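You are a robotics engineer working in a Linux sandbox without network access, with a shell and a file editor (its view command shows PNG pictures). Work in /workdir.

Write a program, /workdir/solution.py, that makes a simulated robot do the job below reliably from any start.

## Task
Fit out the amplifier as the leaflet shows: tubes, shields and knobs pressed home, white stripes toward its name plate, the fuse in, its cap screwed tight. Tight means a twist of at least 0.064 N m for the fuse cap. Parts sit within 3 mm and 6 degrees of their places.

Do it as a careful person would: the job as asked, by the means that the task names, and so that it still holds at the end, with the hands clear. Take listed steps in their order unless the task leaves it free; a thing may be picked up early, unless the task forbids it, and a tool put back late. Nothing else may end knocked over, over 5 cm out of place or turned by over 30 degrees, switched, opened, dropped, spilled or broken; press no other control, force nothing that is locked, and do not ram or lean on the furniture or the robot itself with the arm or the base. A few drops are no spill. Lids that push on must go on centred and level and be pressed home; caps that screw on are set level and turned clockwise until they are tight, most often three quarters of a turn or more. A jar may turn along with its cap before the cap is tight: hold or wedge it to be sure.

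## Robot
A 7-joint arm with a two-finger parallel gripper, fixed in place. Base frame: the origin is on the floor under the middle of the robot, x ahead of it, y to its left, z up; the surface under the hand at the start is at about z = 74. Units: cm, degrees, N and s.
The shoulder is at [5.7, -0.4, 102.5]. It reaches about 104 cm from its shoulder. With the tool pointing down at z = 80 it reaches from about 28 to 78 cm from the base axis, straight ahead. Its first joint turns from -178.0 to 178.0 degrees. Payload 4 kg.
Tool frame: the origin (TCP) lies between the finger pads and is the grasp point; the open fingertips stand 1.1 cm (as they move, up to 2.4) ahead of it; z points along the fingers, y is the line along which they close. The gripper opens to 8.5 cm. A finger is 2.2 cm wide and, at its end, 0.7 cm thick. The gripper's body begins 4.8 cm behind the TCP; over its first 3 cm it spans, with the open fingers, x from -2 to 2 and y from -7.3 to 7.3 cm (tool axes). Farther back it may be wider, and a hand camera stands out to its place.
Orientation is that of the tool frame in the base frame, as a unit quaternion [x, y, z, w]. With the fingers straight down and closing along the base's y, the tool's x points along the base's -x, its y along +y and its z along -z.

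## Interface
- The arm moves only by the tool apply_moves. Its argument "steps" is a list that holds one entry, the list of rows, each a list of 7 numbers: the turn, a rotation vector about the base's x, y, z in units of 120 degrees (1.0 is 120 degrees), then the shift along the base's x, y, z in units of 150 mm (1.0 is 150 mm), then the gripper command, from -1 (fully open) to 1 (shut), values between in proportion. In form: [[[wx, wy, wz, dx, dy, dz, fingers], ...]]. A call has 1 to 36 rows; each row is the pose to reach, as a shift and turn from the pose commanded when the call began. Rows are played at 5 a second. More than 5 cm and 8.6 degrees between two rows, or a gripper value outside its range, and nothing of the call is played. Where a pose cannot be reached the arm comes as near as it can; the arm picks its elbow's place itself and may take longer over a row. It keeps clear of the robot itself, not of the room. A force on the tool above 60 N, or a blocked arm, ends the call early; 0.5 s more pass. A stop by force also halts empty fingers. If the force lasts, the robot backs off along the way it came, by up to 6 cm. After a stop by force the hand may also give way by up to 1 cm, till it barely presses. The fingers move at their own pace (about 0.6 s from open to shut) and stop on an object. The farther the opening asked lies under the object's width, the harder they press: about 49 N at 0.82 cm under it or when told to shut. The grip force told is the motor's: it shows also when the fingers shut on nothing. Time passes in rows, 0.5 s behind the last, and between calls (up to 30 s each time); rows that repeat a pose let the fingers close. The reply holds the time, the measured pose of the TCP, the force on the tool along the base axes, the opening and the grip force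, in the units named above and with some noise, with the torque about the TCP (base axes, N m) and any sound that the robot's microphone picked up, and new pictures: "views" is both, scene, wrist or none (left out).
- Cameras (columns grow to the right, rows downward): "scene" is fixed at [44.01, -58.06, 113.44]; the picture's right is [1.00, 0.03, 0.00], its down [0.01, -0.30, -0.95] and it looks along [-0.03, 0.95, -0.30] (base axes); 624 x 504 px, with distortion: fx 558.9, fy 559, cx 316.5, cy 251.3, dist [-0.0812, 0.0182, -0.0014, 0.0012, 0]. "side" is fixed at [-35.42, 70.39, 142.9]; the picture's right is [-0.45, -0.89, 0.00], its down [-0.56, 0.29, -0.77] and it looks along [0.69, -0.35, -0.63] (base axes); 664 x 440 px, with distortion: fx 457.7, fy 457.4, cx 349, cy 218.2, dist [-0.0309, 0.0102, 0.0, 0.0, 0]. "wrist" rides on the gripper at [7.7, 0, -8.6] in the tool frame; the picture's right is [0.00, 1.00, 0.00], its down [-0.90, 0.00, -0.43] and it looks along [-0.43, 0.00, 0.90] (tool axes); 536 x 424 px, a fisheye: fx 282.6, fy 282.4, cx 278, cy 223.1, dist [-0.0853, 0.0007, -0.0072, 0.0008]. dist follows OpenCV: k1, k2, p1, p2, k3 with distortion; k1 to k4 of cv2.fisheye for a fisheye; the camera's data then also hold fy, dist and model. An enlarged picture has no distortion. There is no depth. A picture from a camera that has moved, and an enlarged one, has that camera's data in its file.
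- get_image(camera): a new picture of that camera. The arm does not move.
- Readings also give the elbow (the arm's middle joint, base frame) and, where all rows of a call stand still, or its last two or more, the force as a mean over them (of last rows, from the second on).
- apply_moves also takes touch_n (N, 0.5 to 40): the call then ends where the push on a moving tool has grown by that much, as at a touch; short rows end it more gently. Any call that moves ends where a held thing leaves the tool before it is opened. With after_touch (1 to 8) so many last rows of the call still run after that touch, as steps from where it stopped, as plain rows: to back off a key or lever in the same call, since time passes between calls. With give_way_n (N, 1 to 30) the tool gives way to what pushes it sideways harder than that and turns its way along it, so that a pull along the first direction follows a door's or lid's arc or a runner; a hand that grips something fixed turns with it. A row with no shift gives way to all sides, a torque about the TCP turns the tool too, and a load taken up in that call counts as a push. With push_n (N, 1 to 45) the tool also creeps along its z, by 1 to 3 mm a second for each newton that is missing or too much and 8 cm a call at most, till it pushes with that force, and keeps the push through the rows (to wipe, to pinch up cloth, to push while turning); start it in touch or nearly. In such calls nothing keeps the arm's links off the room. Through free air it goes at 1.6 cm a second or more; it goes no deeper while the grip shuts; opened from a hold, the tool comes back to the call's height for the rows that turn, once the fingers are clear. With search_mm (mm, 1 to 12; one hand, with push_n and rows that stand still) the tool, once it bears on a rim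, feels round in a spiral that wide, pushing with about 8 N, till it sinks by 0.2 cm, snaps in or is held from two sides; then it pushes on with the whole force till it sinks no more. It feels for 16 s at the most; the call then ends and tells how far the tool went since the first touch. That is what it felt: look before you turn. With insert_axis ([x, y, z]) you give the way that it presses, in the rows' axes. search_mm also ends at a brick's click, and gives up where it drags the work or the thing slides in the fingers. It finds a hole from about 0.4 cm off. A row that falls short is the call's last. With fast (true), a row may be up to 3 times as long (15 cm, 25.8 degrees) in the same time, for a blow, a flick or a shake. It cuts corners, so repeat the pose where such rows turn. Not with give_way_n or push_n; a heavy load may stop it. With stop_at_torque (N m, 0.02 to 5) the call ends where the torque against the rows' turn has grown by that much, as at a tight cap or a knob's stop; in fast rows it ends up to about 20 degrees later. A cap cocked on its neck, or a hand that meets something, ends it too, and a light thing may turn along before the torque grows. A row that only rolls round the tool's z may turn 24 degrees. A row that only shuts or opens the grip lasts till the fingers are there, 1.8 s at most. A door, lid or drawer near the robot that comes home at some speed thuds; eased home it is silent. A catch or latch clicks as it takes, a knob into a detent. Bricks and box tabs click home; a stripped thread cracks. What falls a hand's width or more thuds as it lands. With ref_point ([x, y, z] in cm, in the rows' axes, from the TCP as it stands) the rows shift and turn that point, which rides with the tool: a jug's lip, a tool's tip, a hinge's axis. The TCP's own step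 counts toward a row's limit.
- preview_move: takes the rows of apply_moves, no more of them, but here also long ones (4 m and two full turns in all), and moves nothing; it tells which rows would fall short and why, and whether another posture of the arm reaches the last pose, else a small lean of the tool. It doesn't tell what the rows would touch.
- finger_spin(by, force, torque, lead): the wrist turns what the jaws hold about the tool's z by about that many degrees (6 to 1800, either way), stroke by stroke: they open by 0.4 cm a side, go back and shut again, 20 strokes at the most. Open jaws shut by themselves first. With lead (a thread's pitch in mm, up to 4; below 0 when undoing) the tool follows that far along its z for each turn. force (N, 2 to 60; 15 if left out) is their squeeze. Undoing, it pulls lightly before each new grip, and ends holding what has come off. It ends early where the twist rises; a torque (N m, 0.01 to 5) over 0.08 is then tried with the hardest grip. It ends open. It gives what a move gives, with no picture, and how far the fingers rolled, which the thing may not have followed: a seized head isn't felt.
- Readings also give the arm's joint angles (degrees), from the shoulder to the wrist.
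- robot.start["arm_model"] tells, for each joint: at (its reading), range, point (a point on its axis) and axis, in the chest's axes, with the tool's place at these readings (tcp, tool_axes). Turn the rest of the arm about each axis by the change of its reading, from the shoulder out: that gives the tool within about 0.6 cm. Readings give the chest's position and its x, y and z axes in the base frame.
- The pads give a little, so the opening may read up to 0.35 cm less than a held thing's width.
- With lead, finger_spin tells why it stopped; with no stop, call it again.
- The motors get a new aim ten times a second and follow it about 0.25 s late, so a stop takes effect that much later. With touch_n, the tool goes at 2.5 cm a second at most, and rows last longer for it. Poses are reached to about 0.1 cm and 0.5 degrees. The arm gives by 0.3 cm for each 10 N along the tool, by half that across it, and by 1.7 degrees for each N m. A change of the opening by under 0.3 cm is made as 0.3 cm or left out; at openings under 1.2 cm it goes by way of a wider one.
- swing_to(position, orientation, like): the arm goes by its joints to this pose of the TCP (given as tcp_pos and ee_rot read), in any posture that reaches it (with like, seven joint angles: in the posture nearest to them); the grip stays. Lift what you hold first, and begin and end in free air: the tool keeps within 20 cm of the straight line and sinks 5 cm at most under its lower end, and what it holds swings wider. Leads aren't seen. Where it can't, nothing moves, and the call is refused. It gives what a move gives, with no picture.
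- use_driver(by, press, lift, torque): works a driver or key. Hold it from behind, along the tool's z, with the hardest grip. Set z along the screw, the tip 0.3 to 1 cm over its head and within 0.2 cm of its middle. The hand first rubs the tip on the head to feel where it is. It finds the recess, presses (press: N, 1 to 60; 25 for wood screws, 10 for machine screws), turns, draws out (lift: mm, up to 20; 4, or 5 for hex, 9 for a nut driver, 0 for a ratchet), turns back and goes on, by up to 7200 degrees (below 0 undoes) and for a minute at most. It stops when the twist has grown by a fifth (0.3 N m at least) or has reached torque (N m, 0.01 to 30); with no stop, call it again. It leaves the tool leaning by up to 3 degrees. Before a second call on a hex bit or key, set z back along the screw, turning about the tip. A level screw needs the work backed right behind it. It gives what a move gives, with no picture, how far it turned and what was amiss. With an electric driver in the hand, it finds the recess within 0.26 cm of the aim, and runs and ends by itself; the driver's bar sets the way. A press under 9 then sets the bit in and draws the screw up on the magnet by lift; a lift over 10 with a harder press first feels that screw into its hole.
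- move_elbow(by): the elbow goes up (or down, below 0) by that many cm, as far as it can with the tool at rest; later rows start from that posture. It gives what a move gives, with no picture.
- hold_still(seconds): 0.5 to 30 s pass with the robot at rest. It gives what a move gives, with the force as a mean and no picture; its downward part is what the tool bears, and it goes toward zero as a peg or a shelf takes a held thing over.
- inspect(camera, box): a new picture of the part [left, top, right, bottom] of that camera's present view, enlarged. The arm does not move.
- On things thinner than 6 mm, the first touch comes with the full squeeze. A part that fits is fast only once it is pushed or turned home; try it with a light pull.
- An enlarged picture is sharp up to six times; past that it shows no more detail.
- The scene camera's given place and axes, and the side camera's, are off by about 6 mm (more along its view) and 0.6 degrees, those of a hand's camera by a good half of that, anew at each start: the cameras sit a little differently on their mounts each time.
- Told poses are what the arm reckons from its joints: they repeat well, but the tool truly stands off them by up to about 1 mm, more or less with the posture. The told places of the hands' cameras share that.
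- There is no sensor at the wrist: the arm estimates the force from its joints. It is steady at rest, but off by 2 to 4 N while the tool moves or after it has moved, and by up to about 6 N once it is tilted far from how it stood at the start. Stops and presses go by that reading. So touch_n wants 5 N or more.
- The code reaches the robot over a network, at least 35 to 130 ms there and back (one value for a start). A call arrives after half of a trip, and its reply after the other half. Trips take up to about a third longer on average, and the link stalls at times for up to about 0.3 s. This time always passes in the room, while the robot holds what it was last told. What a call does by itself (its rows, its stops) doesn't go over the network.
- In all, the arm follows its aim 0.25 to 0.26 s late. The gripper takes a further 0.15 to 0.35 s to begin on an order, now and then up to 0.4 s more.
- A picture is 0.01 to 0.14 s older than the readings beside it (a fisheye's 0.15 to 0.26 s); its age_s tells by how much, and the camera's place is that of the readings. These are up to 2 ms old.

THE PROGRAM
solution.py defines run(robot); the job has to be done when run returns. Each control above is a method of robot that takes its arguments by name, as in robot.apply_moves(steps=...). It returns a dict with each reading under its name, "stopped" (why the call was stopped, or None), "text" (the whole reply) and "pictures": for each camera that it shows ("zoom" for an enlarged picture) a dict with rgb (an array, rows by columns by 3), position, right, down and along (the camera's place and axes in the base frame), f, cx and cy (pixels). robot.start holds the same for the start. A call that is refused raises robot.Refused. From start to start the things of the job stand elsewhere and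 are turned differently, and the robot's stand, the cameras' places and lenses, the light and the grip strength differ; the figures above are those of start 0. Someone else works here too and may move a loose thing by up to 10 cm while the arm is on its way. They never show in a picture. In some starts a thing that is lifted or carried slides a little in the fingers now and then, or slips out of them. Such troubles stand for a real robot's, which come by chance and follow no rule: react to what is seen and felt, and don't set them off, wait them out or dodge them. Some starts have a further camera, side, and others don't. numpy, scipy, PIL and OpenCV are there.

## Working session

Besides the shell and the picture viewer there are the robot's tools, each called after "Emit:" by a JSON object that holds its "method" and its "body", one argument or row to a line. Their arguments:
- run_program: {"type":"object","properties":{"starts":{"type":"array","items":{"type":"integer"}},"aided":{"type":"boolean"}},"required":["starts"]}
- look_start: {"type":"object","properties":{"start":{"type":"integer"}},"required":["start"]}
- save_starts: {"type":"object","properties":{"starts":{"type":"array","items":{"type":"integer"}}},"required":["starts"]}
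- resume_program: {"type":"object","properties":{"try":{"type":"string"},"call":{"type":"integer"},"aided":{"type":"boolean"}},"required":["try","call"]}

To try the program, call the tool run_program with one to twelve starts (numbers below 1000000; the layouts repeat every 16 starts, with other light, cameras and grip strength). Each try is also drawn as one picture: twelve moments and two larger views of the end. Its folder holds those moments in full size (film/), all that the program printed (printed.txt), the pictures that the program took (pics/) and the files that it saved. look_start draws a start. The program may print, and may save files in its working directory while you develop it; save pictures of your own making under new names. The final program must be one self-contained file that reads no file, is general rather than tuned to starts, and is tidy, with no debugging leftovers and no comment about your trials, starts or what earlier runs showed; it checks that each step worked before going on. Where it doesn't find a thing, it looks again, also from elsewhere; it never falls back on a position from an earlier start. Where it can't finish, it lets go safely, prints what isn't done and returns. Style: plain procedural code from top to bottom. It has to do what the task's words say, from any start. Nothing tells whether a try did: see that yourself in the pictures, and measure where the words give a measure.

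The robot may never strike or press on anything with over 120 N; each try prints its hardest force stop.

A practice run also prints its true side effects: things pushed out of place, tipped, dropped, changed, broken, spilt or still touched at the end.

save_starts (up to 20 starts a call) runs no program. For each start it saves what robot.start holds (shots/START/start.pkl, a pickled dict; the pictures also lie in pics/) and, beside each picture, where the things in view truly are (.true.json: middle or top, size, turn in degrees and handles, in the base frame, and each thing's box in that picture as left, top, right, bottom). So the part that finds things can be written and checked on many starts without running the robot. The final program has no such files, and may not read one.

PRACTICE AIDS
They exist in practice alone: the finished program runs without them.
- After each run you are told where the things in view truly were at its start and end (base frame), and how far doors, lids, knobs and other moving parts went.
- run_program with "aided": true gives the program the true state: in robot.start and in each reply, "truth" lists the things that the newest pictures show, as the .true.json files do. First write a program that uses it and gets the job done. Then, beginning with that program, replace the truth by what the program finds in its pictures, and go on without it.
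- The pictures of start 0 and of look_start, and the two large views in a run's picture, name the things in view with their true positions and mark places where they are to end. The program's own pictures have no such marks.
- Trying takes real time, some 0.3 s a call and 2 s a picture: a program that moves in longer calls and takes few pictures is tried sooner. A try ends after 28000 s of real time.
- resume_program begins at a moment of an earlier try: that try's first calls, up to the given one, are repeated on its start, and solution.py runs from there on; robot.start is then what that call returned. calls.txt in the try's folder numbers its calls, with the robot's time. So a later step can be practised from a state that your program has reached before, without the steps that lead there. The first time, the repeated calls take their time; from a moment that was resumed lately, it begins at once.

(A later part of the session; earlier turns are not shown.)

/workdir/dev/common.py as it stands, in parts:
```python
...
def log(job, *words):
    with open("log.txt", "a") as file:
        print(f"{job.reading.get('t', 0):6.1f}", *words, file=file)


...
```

View /workdir/tmp/a.png

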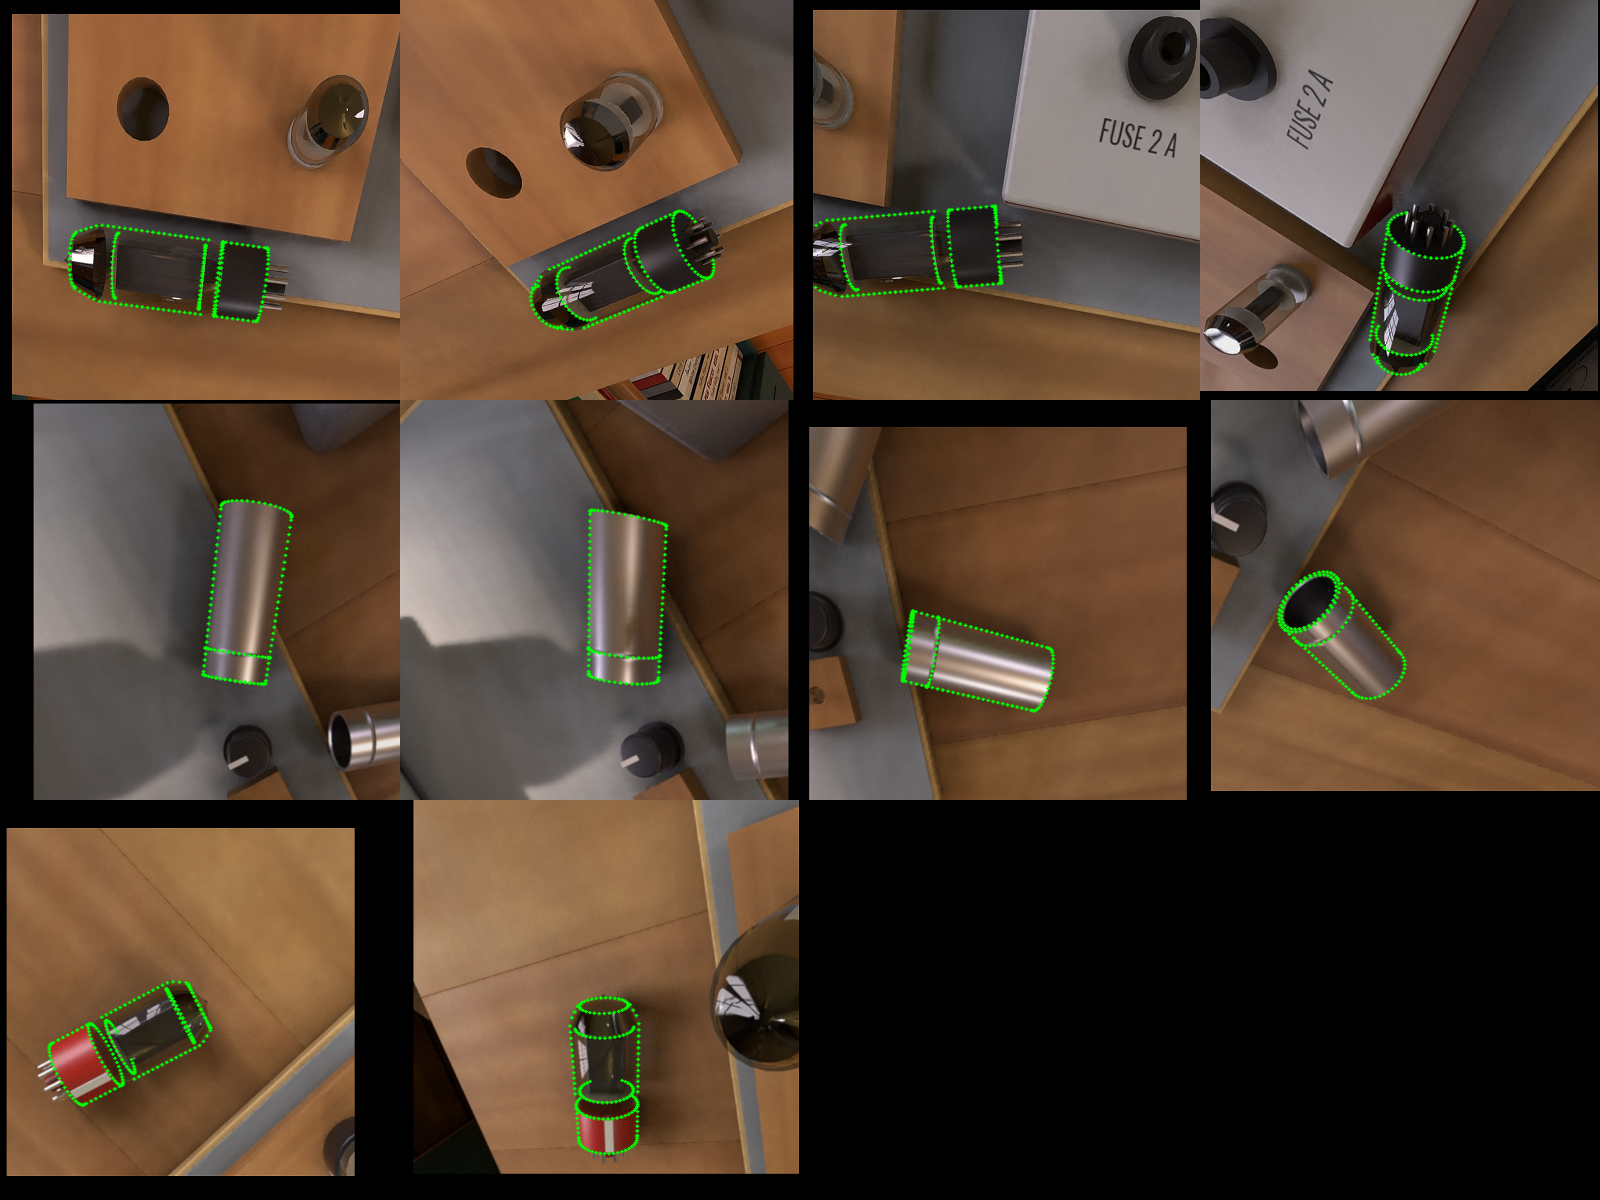

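```bash
cd /workdir; cat > tmp/d1.py <<'EOF'
import glob,re,collections,numpy as np
D=collections.defaultdict(list)
for f in glob.glob('/workdir/runs/02[127]*/log.txt'):
    if 'start45' in f: continue
    L=[l for l in open(f) if 'truth' not in l]; kind=None
    for i,l in enumerate(L):
        w=l.split()
        bad=any('TROUBLE' in x for x in L[i+1:i+3])
        if w[1]=='located':
            kind=' '.join(w[2:-2]); m=float(w[-2])
            if 'better' in L[i+1]: m=float(L[i+1].split()[2])
            if not bad: D['located '+kind].append(m)
        if w[1]=='=====' and w[2]!='secure': kind=l.split('=====')[1].split('(')[0].strip()
        if w[1]=='last' and not bad: D['last '+kind].append(float(w[3]))
        if w[1]=='check': D['check '+kind].append(float(w[2]))
        if w[1]=='held': D['held '+kind].append(float(w[2]))
for k in sorted(D): v=np.sort(D[k]); print(f'{k:22}',len(v),v[:7],np.median(v))
EOF
python3 tmp/d1.py
```

```text
check fuse             27 [0.47 0.5  0.5  0.53 0.54 0.57 0.58] 0.62
check fuse cap         27 [0.48 0.64 0.64 0.66 0.67 0.67 0.68] 0.72
check knob             53 [0.58 0.6  0.63 0.63 0.64 0.64 0.65] 0.68
check power tube       54 [0.36 0.38 0.38 0.39 0.39 0.39 0.39] 0.43
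check rectifier        27 [0.31 0.31 0.34 0.35 0.39 0.42 0.42] 0.44
check shield           81 [0.54 0.58 0.6  0.63 0.63 0.63 0.64] 0.72
check small tube       81 [0.43 0.43 0.43 0.48 0.48 0.49 0.49] 0.58
held fuse              54 [0.33 0.38 0.38 0.39 0.4  0.4  0.43] 0.515
held fuse cap          146 [0.34 0.34 0.36 0.38 0.39 0.39 0.39] 0.6
held knob              118 [0.31 0.31 0.35 0.35 0.36 0.36 0.37] 0.615
held power tube        195 [0.17 0.17 0.27 0.27 0.27 0.27 0.28] 0.54
held rectifier         154 [0.35 0.37 0.38 0.39 0.4  0.4  0.4 ] 0.56
held shield            368 [0.26 0.28 0.29 0.31 0.32 0.32 0.33] 0.66
held small tube        162 [0.37 0.38 0.39 0.4  0.4  0.4  0.4 ] 0.53
last fuse              27 [0.45 0.48 0.51 0.52 0.55 0.56 0.57] 0.6
last fuse cap          73 [0.37 0.41 0.43 0.44 0.45 0.47 0.47] 0.65
last knob              60 [0.31 0.36 0.38 0.41 0.42 0.45 0.49] 0.68
last power tube        96 [0.28 0.32 0.39 0.42 0.44 0.44 0.45] 0.66
last rectifier         77 [0.34 0.34 0.38 0.39 0.39 0.4  0.41] 0.6
last shield            185 [0.38 0.4  0.41 0.41 0.42 0.42 0.43] 0.69
last small tube        81 [0.55 0.55 0.56 0.57 0.57 0.57 0.57] 0.66
located fuse cap       47 [0.55 0.59 0.63 0.63 0.66 0.67 0.68] 0.73
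located knob           61 [0.51 0.52 0.55 0.56 0.56 0.57 0.57] 0.7
located power tube     96 [0.46 0.46 0.47 0.47 0.49 0.5  0.5 ] 0.59
located rectifier      78 [0.4  0.44 0.47 0.48 0.48 0.49 0.49] 0.595
located shield         113 [0.58 0.59 0.6  0.6  0.6  0.61 0.61] 0.72
```

```bash
cd /workdir && ls && wc -l src/*.py && cat build.sh
```

```text
__pycache__
build.sh
dev
mont.py
pics
runs
shots
solution.py
src
start0
tmp
   20 src/00_head.py
   87 src/10_geometry.py
   51 src/20_kinematics.py
  103 src/30_shapes.py
  140 src/35_world.py
  164 src/40_motion.py
  269 src/50_vision.py
  144 src/55_amplifier.py
  332 src/60_parts.py
   48 src/65_stripes.py
  192 src/70_planning.py
  227 src/80_handling.py
  146 src/85_fitting.py
   42 src/90_main.py
 1965 total
#!/bin/bash
# build.sh [extra dev files]  -> solution.py
cd /workdir; cat src/*.py "$@" > solution.py; python3 -m py_compile solution.py
```

```bash
cd /workdir && cat src/00_head.py src/10_geometry.py src/20_kinematics.py src/30_shapes.py src/35_world.py
```

```text
"""Fits out the tube amplifier in the order of its leaflet.

The hand camera finds the amplifier and is calibrated on its sockets. Every part is found by fitting its
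outline to pictures, stood upright first if it lies, taken from above, measured in the hand, pressed or
screwed home, and checked in place. Lengths are in cm, angles in degrees, poses are 4 x 4 matrices.
"""
from contextlib import contextmanager, suppress
from types import SimpleNamespace

import cv2
import numpy as np
from scipy import ndimage
from scipy.optimize import least_squares
from scipy.spatial.transform import Rotation


class Trouble(Exception):
    """A step did not work out; the message says how."""


# ---------------------------------------------------------------- geometry

EX, EY, EZ = np.eye(3)


def unit(v):
    v = np.asarray(v, float)
    return v / np.maximum(np.linalg.norm(v, axis=-1, keepdims=True), 1e-12)


def pose(rotation=np.eye(3), position=(0, 0, 0)):
    """One 4 x 4 pose, or a stack of them."""
    rotation, position = np.asarray(rotation, float), np.asarray(position, float)
    result = np.zeros(np.broadcast_shapes(rotation.shape[:-2], position.shape[:-1]) + (4, 4))
    result[..., :3, :3], result[..., :3, 3], result[..., 3, 3] = rotation, position, 1
    return result


def shift(vector):
    return pose(position=vector)


def turn(axis, degrees=1.0):
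    """The pose that turns about an axis through the origin."""
    vector = np.asarray(axis, float) * np.radians(degrees)[..., None]
    return pose(Rotation.from_rotvec(vector.reshape(-1, 3)).as_matrix().reshape(vector.shape + (3,)))


def inverse(frame):
    rotation = np.swapaxes(frame[..., :3, :3], -1, -2)
    return pose(rotation, -(rotation @ frame[..., :3, 3:])[..., 0])


def place(frame, points):
    """Points of a frame (or of each frame of a stack) in its parent's axes."""
    points = np.asarray(points, float)
    if points.ndim == 1:
        return frame[..., :3, :3] @ points + frame[..., :3, 3]
    return points @ np.swapaxes(frame[..., :3, :3], -1, -2) + frame[..., None, :3, 3]


def twist(step):
    """The pose for a small step: three shifts in cm, then three turns in degrees."""
    return shift(step[:3]) @ turn(step[3:])


def turn_between(first, second):
    """The rotation vector in degrees that takes the first orientation to the second."""
    change = second[..., :3, :3] @ np.swapaxes(first[..., :3, :3], -1, -2)
    return Rotation.from_matrix(change.reshape(-1, 3, 3)).as_rotvec(degrees=True).reshape(change.shape[:-1])


def angle(first, second):
    return np.degrees(np.arccos(np.clip(np.sum(unit(first) * unit(second), axis=-1), -1, 1)))


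def bearing(vector):
    return np.degrees(np.arctan2(vector[..., 1], vector[..., 0]))


def wrapped(degrees):
    return (degrees + 180) % 360 - 180


def ring(degrees):
    """Level unit vectors with these bearings."""
    radians = np.radians(degrees)
    return np.stack([np.cos(radians), np.sin(radians), np.zeros_like(radians)], axis=-1)


def grid(*ranges):
    """All combinations of the given values, one to a row."""
    return np.stack(np.meshgrid(*ranges, indexing="ij"), axis=-1).reshape(-1, len(ranges)).astype(float)


def distance(first, second):
    return np.linalg.norm(first[..., :3, 3] - second[..., :3, 3], axis=-1)


def between(first, second, step=3.0, step_degrees=6.0):
    """Poses along the straight way from the first pose (left out) to the second."""
    rotation = turn_between(first, second)
    count = int(np.ceil(max(distance(first, second) / step, np.linalg.norm(rotation) / step_degrees, 1)))
    share = np.arange(1, count + 1)[:, None] / count
    return pose((turn(rotation * share) @ first)[:, :3, :3], first[:3, 3] + share * (second - first)[:3, 3])


# ---------------------------------------------------------------- the arm's joints

JOINT_MARGIN = np.array([10, 10, 10, 12, 12, 7, 14])
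# For each joint, the range that it works well in and how many degrees beyond it cost one unit.
# Past the first joint's range, the upper arm has to dodge the mast on the robot's stand.
EASY_JOINTS = np.array([[-120, 100, 6], [-90, 90, 30], [-60, 60, 30], [30, 150, 15], [-70, 70, 40], [25, 100, 11],
                        [-130, 130, 30]])
FINGERS_DOWN = turn(EY, 180)


def arm_chain(job, joints):
    """For a stack of joint angles: the tool's poses, and each joint's point and axis."""
    model = job.arm
    frame = np.tile(job.chest, (len(joints), 1, 1))
    points, axes = [], []
    for index, (point, axis) in enumerate(zip(model["point"], unit(model["axis"]))):
        points.append(place(frame, point))
        axes.append(frame[:, :3, :3] @ axis)
        frame = frame @ shift(point) @ turn(axis, joints[:, index] - model["at"][index]) @ shift(-point)
    return frame @ pose(model["tool_axes"].T, model["tcp"]), np.stack(points, 1), np.stack(axes, 1)


def solve_joints(job, targets, joints):
    """Joint angles near the given ones for each target pose, and whether they reach it well inside their ranges."""
    joints = np.array(np.broadcast_to(joints, (len(targets), 7)), float)
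    ease = np.array([1, 1, 0.25, 1, 1, 1, 1])
    for _ in range(16):
        tools, points, axes = arm_chain(job, joints)
        error = np.hstack([(targets - tools)[:, :3, 3] / 30, np.radians(turn_between(tools, targets))])
        jacobian = np.concatenate([np.cross(axes, tools[:, None, :3, 3] - points) / 30, axes], axis=2) * ease[:, None]
        normal = np.swapaxes(jacobian, 1, 2) @ jacobian + 0.002 * np.eye(6)
        step = np.degrees(jacobian @ np.linalg.solve(normal, error[..., None]))[..., 0] * ease
        joints = wrapped(joints + step * np.minimum(1, 35 / (np.abs(step).max(axis=1, keepdims=True) + 1e-9)))
    low, high = job.arm["range"].T
    inside = np.all((joints > low + JOINT_MARGIN) & (joints < high - JOINT_MARGIN), axis=1)
    return joints, inside & (np.abs(error).max(axis=1) < 0.004)


def postures(job, targets):
    """Elbow-up joint angles for each target pose, and a cost that is infinite out of reach."""
    wrists = place(targets, [0, 0, -31]) - place(job.chest, job.arm["point"][1])
    joints = np.tile([0.0, 35, 0, 80, 0, 65, 0], (len(targets), 1))
    joints[:, 0] = bearing(wrists)
    tools = arm_chain(job, joints)[0]
    joints[:, 6] = -np.sum(turn_between(tools, targets) * tools[:, :3, 2], axis=1)
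    joints, reached = solve_joints(job, targets, joints)
    low, high, slack = EASY_JOINTS.T
    strain = np.sum(np.abs(joints - np.clip(joints, low, high)) / slack, axis=1)
    return joints, np.where(reached & (joints[:, 5] > 8) & (joints[:, 0] < 116), strain, np.inf)


# ---------------------------------------------------------------- the things and their sizes

# The amplifier's frame lies on the floor under the middle of the chassis; the name plate faces its -y.
TABLE_TOP, BOARD_TOP, BLOCK_TOP, RACK_TOP, CHASSIS_TOP = 74.0, 75.2, 76.4, 76.6, 80.2
SURFACES = [((-200, 200), (-200, 200), TABLE_TOP), ((-36, 36), (-14, 14), BOARD_TOP), ((30, 33), (-9, -6), BLOCK_TOP),
            ((-34.5, -22), (-11, 11), RACK_TOP), ((-17, 17), (-10, 10), CHASSIS_TOP)]
FURNITURE = [((-200, -54.5), (-200, -19.8), 89.5), ((-200, -60), (-8, 80), 112)]  # the cabinet and plant by the table
BIG_SOCKETS = [(x, 5.5, 81.4) for x in (-5.2, 0.0, 5.2)]
SMALL_SOCKETS = [(x, -1.8, 81.1) for x in (-5.5, 0.0, 5.5)]
FUSE_HOLDER = (-12.45, -5.0, 82.0)
SHAFTS = [(7.0, -7.2, 81.75), (13.5, -7.2, 81.75)]
BIG_HOLES = [(-31.5, y, RACK_TOP) for y in (-7.5, 0.0, 7.5)]
SMALL_HOLES = [(-24.5, y, RACK_TOP) for y in (-7.5, 0.0, 7.5)]
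FUSE_HOLES = [(31.5, -7.5, BLOCK_TOP)]
LEAFLET_FACE = np.array([[-21, 0, 74.4], [21, 0, 74.4], [21, 15, 100.4], [-21, 15, 100.4]])
BASKET_RIM = np.array([[-12.4, -15.4, 83], [12.4, -15.4, 83], [12.4, 15.4, 83], [-12.4, 15.4, 83]])


def round_shape(hull, rims, sides=None, opaque=None, paint=(), stripe=None, **more):
    """A thing that is round about its z axis, made of pieces (foot, head, radius at foot, radius at head).

    hull: the room it takes; rims: the circles (height, radius) that it shows; sides: the pieces whose sides
    show; opaque: the pieces that hide others; paint: pieces with their colour.
    """
    sides = sides or hull
    return SimpleNamespace(hull=hull, rims=np.array(rims), sides=sides, opaque=np.array(opaque or sides), paint=paint,
                           length=hull[-1][1], radius=max(max(piece[2:]) for piece in hull), stripe=stripe,
                           stripe_seen=False, **more)


def stripe_along(corners, width):
    """A stripe on a part's -y side through these corners (radius, height): its points, directions and normals."""
    corners = np.array([[0, -radius, height] for radius, height in corners])
    points = np.vstack([np.linspace(start, end, 13)[2:-2] for start, end in zip(corners, corners[1:])])
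    directions = np.repeat(unit(np.diff(corners, axis=0)), 9, axis=0)
    return SimpleNamespace(points=points, directions=directions, normals=np.cross(EX, directions), width=width)


def big_tube(length, upper_disc, shoulder, crown, colour):
    base, cone = (1.0, 2.98, 1.58, 1.58), (shoulder, crown, 1.57, 1.13)
    return round_shape(
        hull=[(0, 1.0, 0.98, 0.98), (1.0, shoulder + 0.3, 1.6, 1.6), (shoulder + 0.3, length, 1.3, 1.3)],
        rims=[(1.0, 1.58), (2.98, 1.58), (3.73, 1.355), (upper_disc, 1.355), (crown - 0.07, 1.1)],
        sides=[base, (3.5, shoulder, 1.58, 1.58), cone],
        opaque=[(0, 1.0, 0.9, 0.9), base, (3.65, 3.73, 1.35, 1.35), (3.73, upper_disc, 0.7, 0.7),
                (upper_disc - 0.08, upper_disc, 1.35, 1.35), (shoulder - 0.1, crown - 0.07, 1.45, 1.1)],
        paint=[(base, colour)], width=3.16, grip=(1.0, shoulder), holes=BIG_HOLES, sink=1.0, seat=80.4,
        stripe=stripe_along([(1.62, 1.1), (1.62, 2.88)], 0.4))


# A part's origin is the middle of its foot, and its stripe faces its -y. grip: between which
# heights it may be held; holes: where it can stand, sink: how deep; seat: its foot's height when it is home.
SHAPES = {
    "rectifier": big_tube(8.1, 6.8, 7.08, 7.82, "red"),
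    "power tube": big_tube(9.9, 7.59, 8.42, 9.52, "black"),
    "small tube": round_shape(
        hull=[(0, 0.7, 0.65, 0.65), (0.7, 5.6, 1.05, 1.05)],
        rims=[(0.7, 1.05), (1.1, 1.05), (1.85, 0.89), (4.0, 0.89), (4.68, 0.9), (5.36, 0.72)],
        sides=[(0.7, 4.68, 1.05, 1.05), (4.68, 5.36, 0.9, 0.72)],
        opaque=[(0, 0.7, 0.6, 0.6), (0.7, 1.1, 1.05, 1.05), (1.77, 1.85, 0.89, 0.89), (1.85, 4.0, 0.5, 0.5),
                (3.92, 4.0, 0.89, 0.89), (4.68, 5.36, 0.9, 0.72)],
        width=2.1, grip=(1.4, 4.7), holes=SMALL_HOLES, sink=0.7, seat=80.4),
    "shield": round_shape(
        hull=[(0, 6.4, 1.44, 1.44)], rims=[(0, 1.3), (0, 1.44), (1.1, 1.47), (6.4, 1.44), (6.4, 0.49)],
        paint=[((0, 6.4, 1.44, 1.44), "metal")], width=2.88, grip=(1.3, 6.4), holes=[], sink=0.0, seat=80.2),
    "fuse": round_shape(
        hull=[(0, 3.2, 0.315, 0.315)], rims=[(height, 0.315) for height in (0, 0.6, 2.6, 3.2)],
        opaque=[(0, 0.6, 0.315, 0.315), (2.6, 3.2, 0.315, 0.315)],
        width=0.63, grip=(0.0, 3.2), holes=FUSE_HOLES, sink=1.2, seat=80.2),
    "fuse cap": round_shape(
        hull=[(0, 1.15, 1.15, 1.15), (1.15, 3.0, 1.19, 1.19)], rims=[(0, 0.81), (0, 1.15), (2.96, 1.14), (3.0, 0.825)],
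        opaque=[(0, 2.96, 1.15, 1.15)],
        paint=[((0, 3.0, 1.15, 1.15), "black"), ((3.0, 3.01, 0.8, 0.0), "yellow"), ((-0.01, 0, 0.0, 1.1), "black")],
        width=2.36, grip=(0.2, 3.0), holes=[], sink=0.0, seat=80.8),
    "knob": round_shape(
        hull=[(0, 0.42, 1.24, 1.24), (0.42, 1.83, 1.06, 1.05)], rims=[(0, 0.33), (0, 1.24), (0.42, 1.24), (1.83, 1.03)],
        paint=[((0.42, 1.83, 1.06, 1.05), "black"), ((1.83, 1.84, 1.0, 0.1), "black"), ((-0.01, 0, 0.1, 1.2), "black")],
        width=2.12, grip=(0.5, 1.8), holes=[], sink=0.0, seat=80.5,
        stripe=stripe_along([(1.09, 0.42), (1.09, 1.86), (0.08, 1.86)], 0.24)),
}

# Fittings have their origin at their top.
BIG_SOCKET = round_shape(hull=[(-1.2, 0, 1.653, 1.653)], rims=[(0, 1.653), (0, 1.06)])
SMALL_SOCKET = round_shape(hull=[(-0.9, 0, 1.223, 1.223)], rims=[(0, 1.223), (0, 0.73)])
HOLDER = round_shape(hull=[(-1.8, -1.45, 1.1, 1.1), (-1.45, 0, 0.68, 0.68)], rims=[(-1.8, 1.1), (-1.45, 1.1), (0, 0.68), (0, 0.46)])
SHAFT = round_shape(hull=[(-1.55, -1.35, 0.6, 0.6), (-1.35, 0, 0.3, 0.3)], rims=[(-1.35, 0.295)], sides=[(-1.35, -0.25, 0.295, 0.295)])
FITTINGS = ([(BIG_SOCKET, spot) for spot in BIG_SOCKETS] + [(SMALL_SOCKET, spot) for spot in SMALL_SOCKETS]
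            + [(HOLDER, FUSE_HOLDER)] + [(SHAFT, spot) for spot in SHAFTS])

# The leaflet's steps: the kind of part and the fitting that it goes to.
STEPS = ([("rectifier", FITTINGS[0])] + [("power tube", fitting) for fitting in FITTINGS[1:3]]
         + [(kind, fitting) for kind in ("small tube", "shield") for fitting in FITTINGS[3:6]]
         + [("fuse", FITTINGS[6]), ("fuse cap", FITTINGS[6])] + [("knob", fitting) for fitting in FITTINGS[7:]])
CAP_TRAVEL, CAP_PITCH, CAP_TORQUE = 0.45, 1.5, 0.15  # cm of thread, mm a turn, N m
DOWN = 0.48  # a part that stands higher than this over its seat is stuck on a rim
WORK_AREA = ((-53.5, -20.5), (54.0, 25.0))
CLEAR_MATCH, SURE_MATCH, FAINT_MATCH = 0.5, 0.38, 0.25

# The hand camera's place on the tool, as its readings give it.
CAMERA_MOUNT = pose(np.array([[0, 1, 0], [-0.9026, 0, -0.4305], [-0.4305, 0, 0.9026]]).T, (7.7, 0, -8.63))
FULL_OPENING = 8.5


# ---------------------------------------------------------------- obstacles

def box(frame, *spans):
    """An obstacle (pose of its middle, half sizes, whether it is round) from its spans along x, y and z."""
    low, high = np.sort(np.array(spans, float)).T
    return frame @ shift((low + high) / 2), (high - low) / 2, False


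def drum(frame, radius, heights):
    return box(frame, (-radius, radius), (-radius, radius), heights)[:2] + (True,)


def hull_drums(shape, frame):
    return [drum(frame, max(lower, upper), (foot, head)) for foot, head, lower, upper in shape.hull]


def fixed_things(job):
    found = [box(job.amp, xs, ys, (0, top)) for xs, ys, top in SURFACES + FURNITURE] + job.bystanders
    for side in (-1, 1):
        found.append(box(job.amp, (9.3 * side, 16.1 * side), (3.7, 7.7), (CHASSIS_TOP, 87.2)))
        found.append(box(job.amp, (9.8 * side, 15.6 * side), (2.2, 9.2), (CHASSIS_TOP, 86.8)))
    for shape, spot in FITTINGS:
        found += hull_drums(shape, job.amp @ shift(spot))
    return found


def obstacles(job, without=()):
    """All that is known to be in the room, apart from the given parts and the one in the hand."""
    column = [drum(shift(place(job.chest, job.arm["point"][0]) * [1, 1, 0]), 9.0, (0, 110))]
    found = column if job.amp is None else column + fixed_things(job)
    for part in job.parts:
        if part is not job.held and not any(part is other for other in without):
            found += hull_drums(part.shape, part.pose)
    return found


def clearance(things, points, margins=0.0, cap=3.0):
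    """For each row of points (rows x points x 3), the least room left between its points and the things."""
    flat = points.reshape(-1, 3).astype(np.float32)
    margins = np.broadcast_to(margins, points.shape[:-1]).ravel()
    room = np.full(len(flat), cap, np.float32)
    for frame, half, is_round in things:
        extent = np.abs(frame[:3, :3]) @ half + cap
        near = np.flatnonzero(flat[:, 2] - margins < frame[2, 3] + extent[2])
        for axis in (0, 1):
            near = near[np.abs(flat[near, axis] - frame[axis, 3]) - margins[near] < extent[axis]]
        local = np.abs(place(inverse(frame), flat[near]))
        if is_round:
            local, half = np.column_stack([np.hypot(local[:, 0], local[:, 1]), local[:, 2]]), half[1:]
        beyond = local - half
        gap = np.linalg.norm(np.maximum(beyond, 0), axis=1) + np.minimum(beyond.max(axis=1), 0)
        room[near] = np.minimum(room[near], gap - margins[near])
    return room.reshape(points.shape[:-1]).min(axis=-1)


def ray_spans(things, starts, rays, shrink=0.0):
    """Where each ray enters and leaves each thing, in lengths of the ray (things x rays); a miss leaves first."""
    frames = inverse(np.array([thing[0] for thing in things]))
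    half = np.array([thing[1] for thing in things])[:, None] - shrink
    is_round = np.array([thing[2] for thing in things])
    starts = place(frames, np.broadcast_to(starts, rays.shape))
    rays = rays @ np.swapaxes(frames[:, :3, :3], 1, 2) + 1e-9
    middle, reach = -starts / rays, half / np.abs(rays)
    flat_starts, flat_rays = starts[is_round, :, :2], rays[is_round, :, :2]
    pace = np.sum(flat_rays ** 2, axis=-1)
    closest = -np.sum(flat_starts * flat_rays, axis=-1) / pace
    inside = (half[is_round, :, 0] ** 2 - np.sum((flat_starts + closest[..., None] * flat_rays) ** 2, axis=-1)) / pace
    middle[is_round, :, :2] = closest[..., None]
    reach[is_round, :, :2] = (np.sign(inside) * np.sqrt(np.abs(inside)))[..., None]
    return (middle - reach).max(axis=-1), (middle + reach).min(axis=-1)


def out_of_sight(things, points, eye):
    hidden = []
    for batch in np.array_split(points, len(points) // 2000 + 1):
        enter, leave = ray_spans(things, batch, eye - batch, shrink=0.06)
        hidden.append(np.any((enter < leave) & (leave > 0) & (enter < 1), axis=0))
    return np.concatenate(hidden)


def surface_height(job, points):
    """The height of the surface under each point."""
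    x, y, _ = np.moveaxis(place(inverse(job.amp), points), -1, 0)
    height = np.zeros(x.shape)
    for (left, right), (front, back), top in SURFACES:
        height[(x > left) & (x < right) & (y > front) & (y < back)] = top
    return height


def fingertip_reach(opening):
    """How far the fingertips stand ahead of the TCP at this opening."""
    return np.sqrt(5.75 ** 2 - (opening / 2 - 0.57) ** 2) - 3.3


def hand_boxes(opening, tool=np.eye(4)):
    """The fingers from their tips back (four boxes each), then the palm and what is mounted on the hand."""
    tip, inner = fingertip_reach(opening), opening / 2
    found = []
    for width, outer, heights in ((1.1, inner + 0.75, (tip - 0.8, tip)), (1.1, inner + 1.35, (tip - 4.2, tip - 0.7)),
                                  (1.5, inner + 3.2, (tip - 5.6, tip - 4.1)), (1.95, inner / 2 + 5.3, (-8.6, tip - 5.6))):
        found += [box(tool, (-width, width), (side * inner, side * outer), heights) for side in (-1, 1)]
    return found + [box(tool, (-2, 2), (-2, 2), (-9, -4.8)), box(tool, (-5.3, -3), (-1.7, 1.7), (-11.8, -8.1)),
                    box(tool, (6.5, 9.8), (-1.3, 1.3), (-14.1, -8.3)), box(tool, (3, 7.8), (-4.5, 4.5), (-16.4, -14.1))]


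def fingertips(opening):
    """The corners of the fingers' ends in the tool's frame."""
    return np.vstack([place(frame, grid(*[[-1, 1]] * 3) * half) for frame, half, _ in hand_boxes(opening)[:2]])


def hand_points(opening):
    """Points all over the hand and wrist in the tool's frame, and the room that each needs."""
    points, margins = [], []
    for index, (frame, half, _) in enumerate(hand_boxes(opening)):
        spacing, margin = (0.56, 0.0) if index < 2 else (0.85, 0.1) if index < 4 else (1.5, 0.35) if index < 9 else (1.7, 0.7)
        lattice = grid(*[np.linspace(-1, 1, int(np.ceil(2 * size / spacing)) + 1) for size in half])
        lattice = lattice[np.abs(lattice).max(axis=1) == 1]
        points.append(place(frame, lattice * half))
        margins.append(np.full(len(lattice), margin))
    points.append(np.outer([-11.5, -14, -17, -20, -24, -28, -31], EZ))
    margins.append([4.6, 4.6, 4.8, 5.0, 5.5, 6.0, 7.0])
    return np.vstack(points), np.concatenate(margins)


def hull_points(shape):
    """Points all over a part, in its own frame."""
    return np.vstack([ring(np.arange(0, 360, 30)) * max(lower, upper) + height * EZ
                      for foot, head, lower, upper in shape.hull
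                      for height in np.linspace(foot, head, int(head - foot) + 2)])


def hand_clearance(job, tools, opening, things):
    """The room round the hand, with the part that it holds, at each of the tool's poses."""
    points, margins = hand_points(opening)
    if job.held:
        carried = place(job.in_hand, hull_points(job.held.shape))
        points, margins = np.vstack([points, carried]), np.concatenate([margins, np.zeros(len(carried))])
    return clearance(things + job.unexplored, place(tools, points), margins)
```

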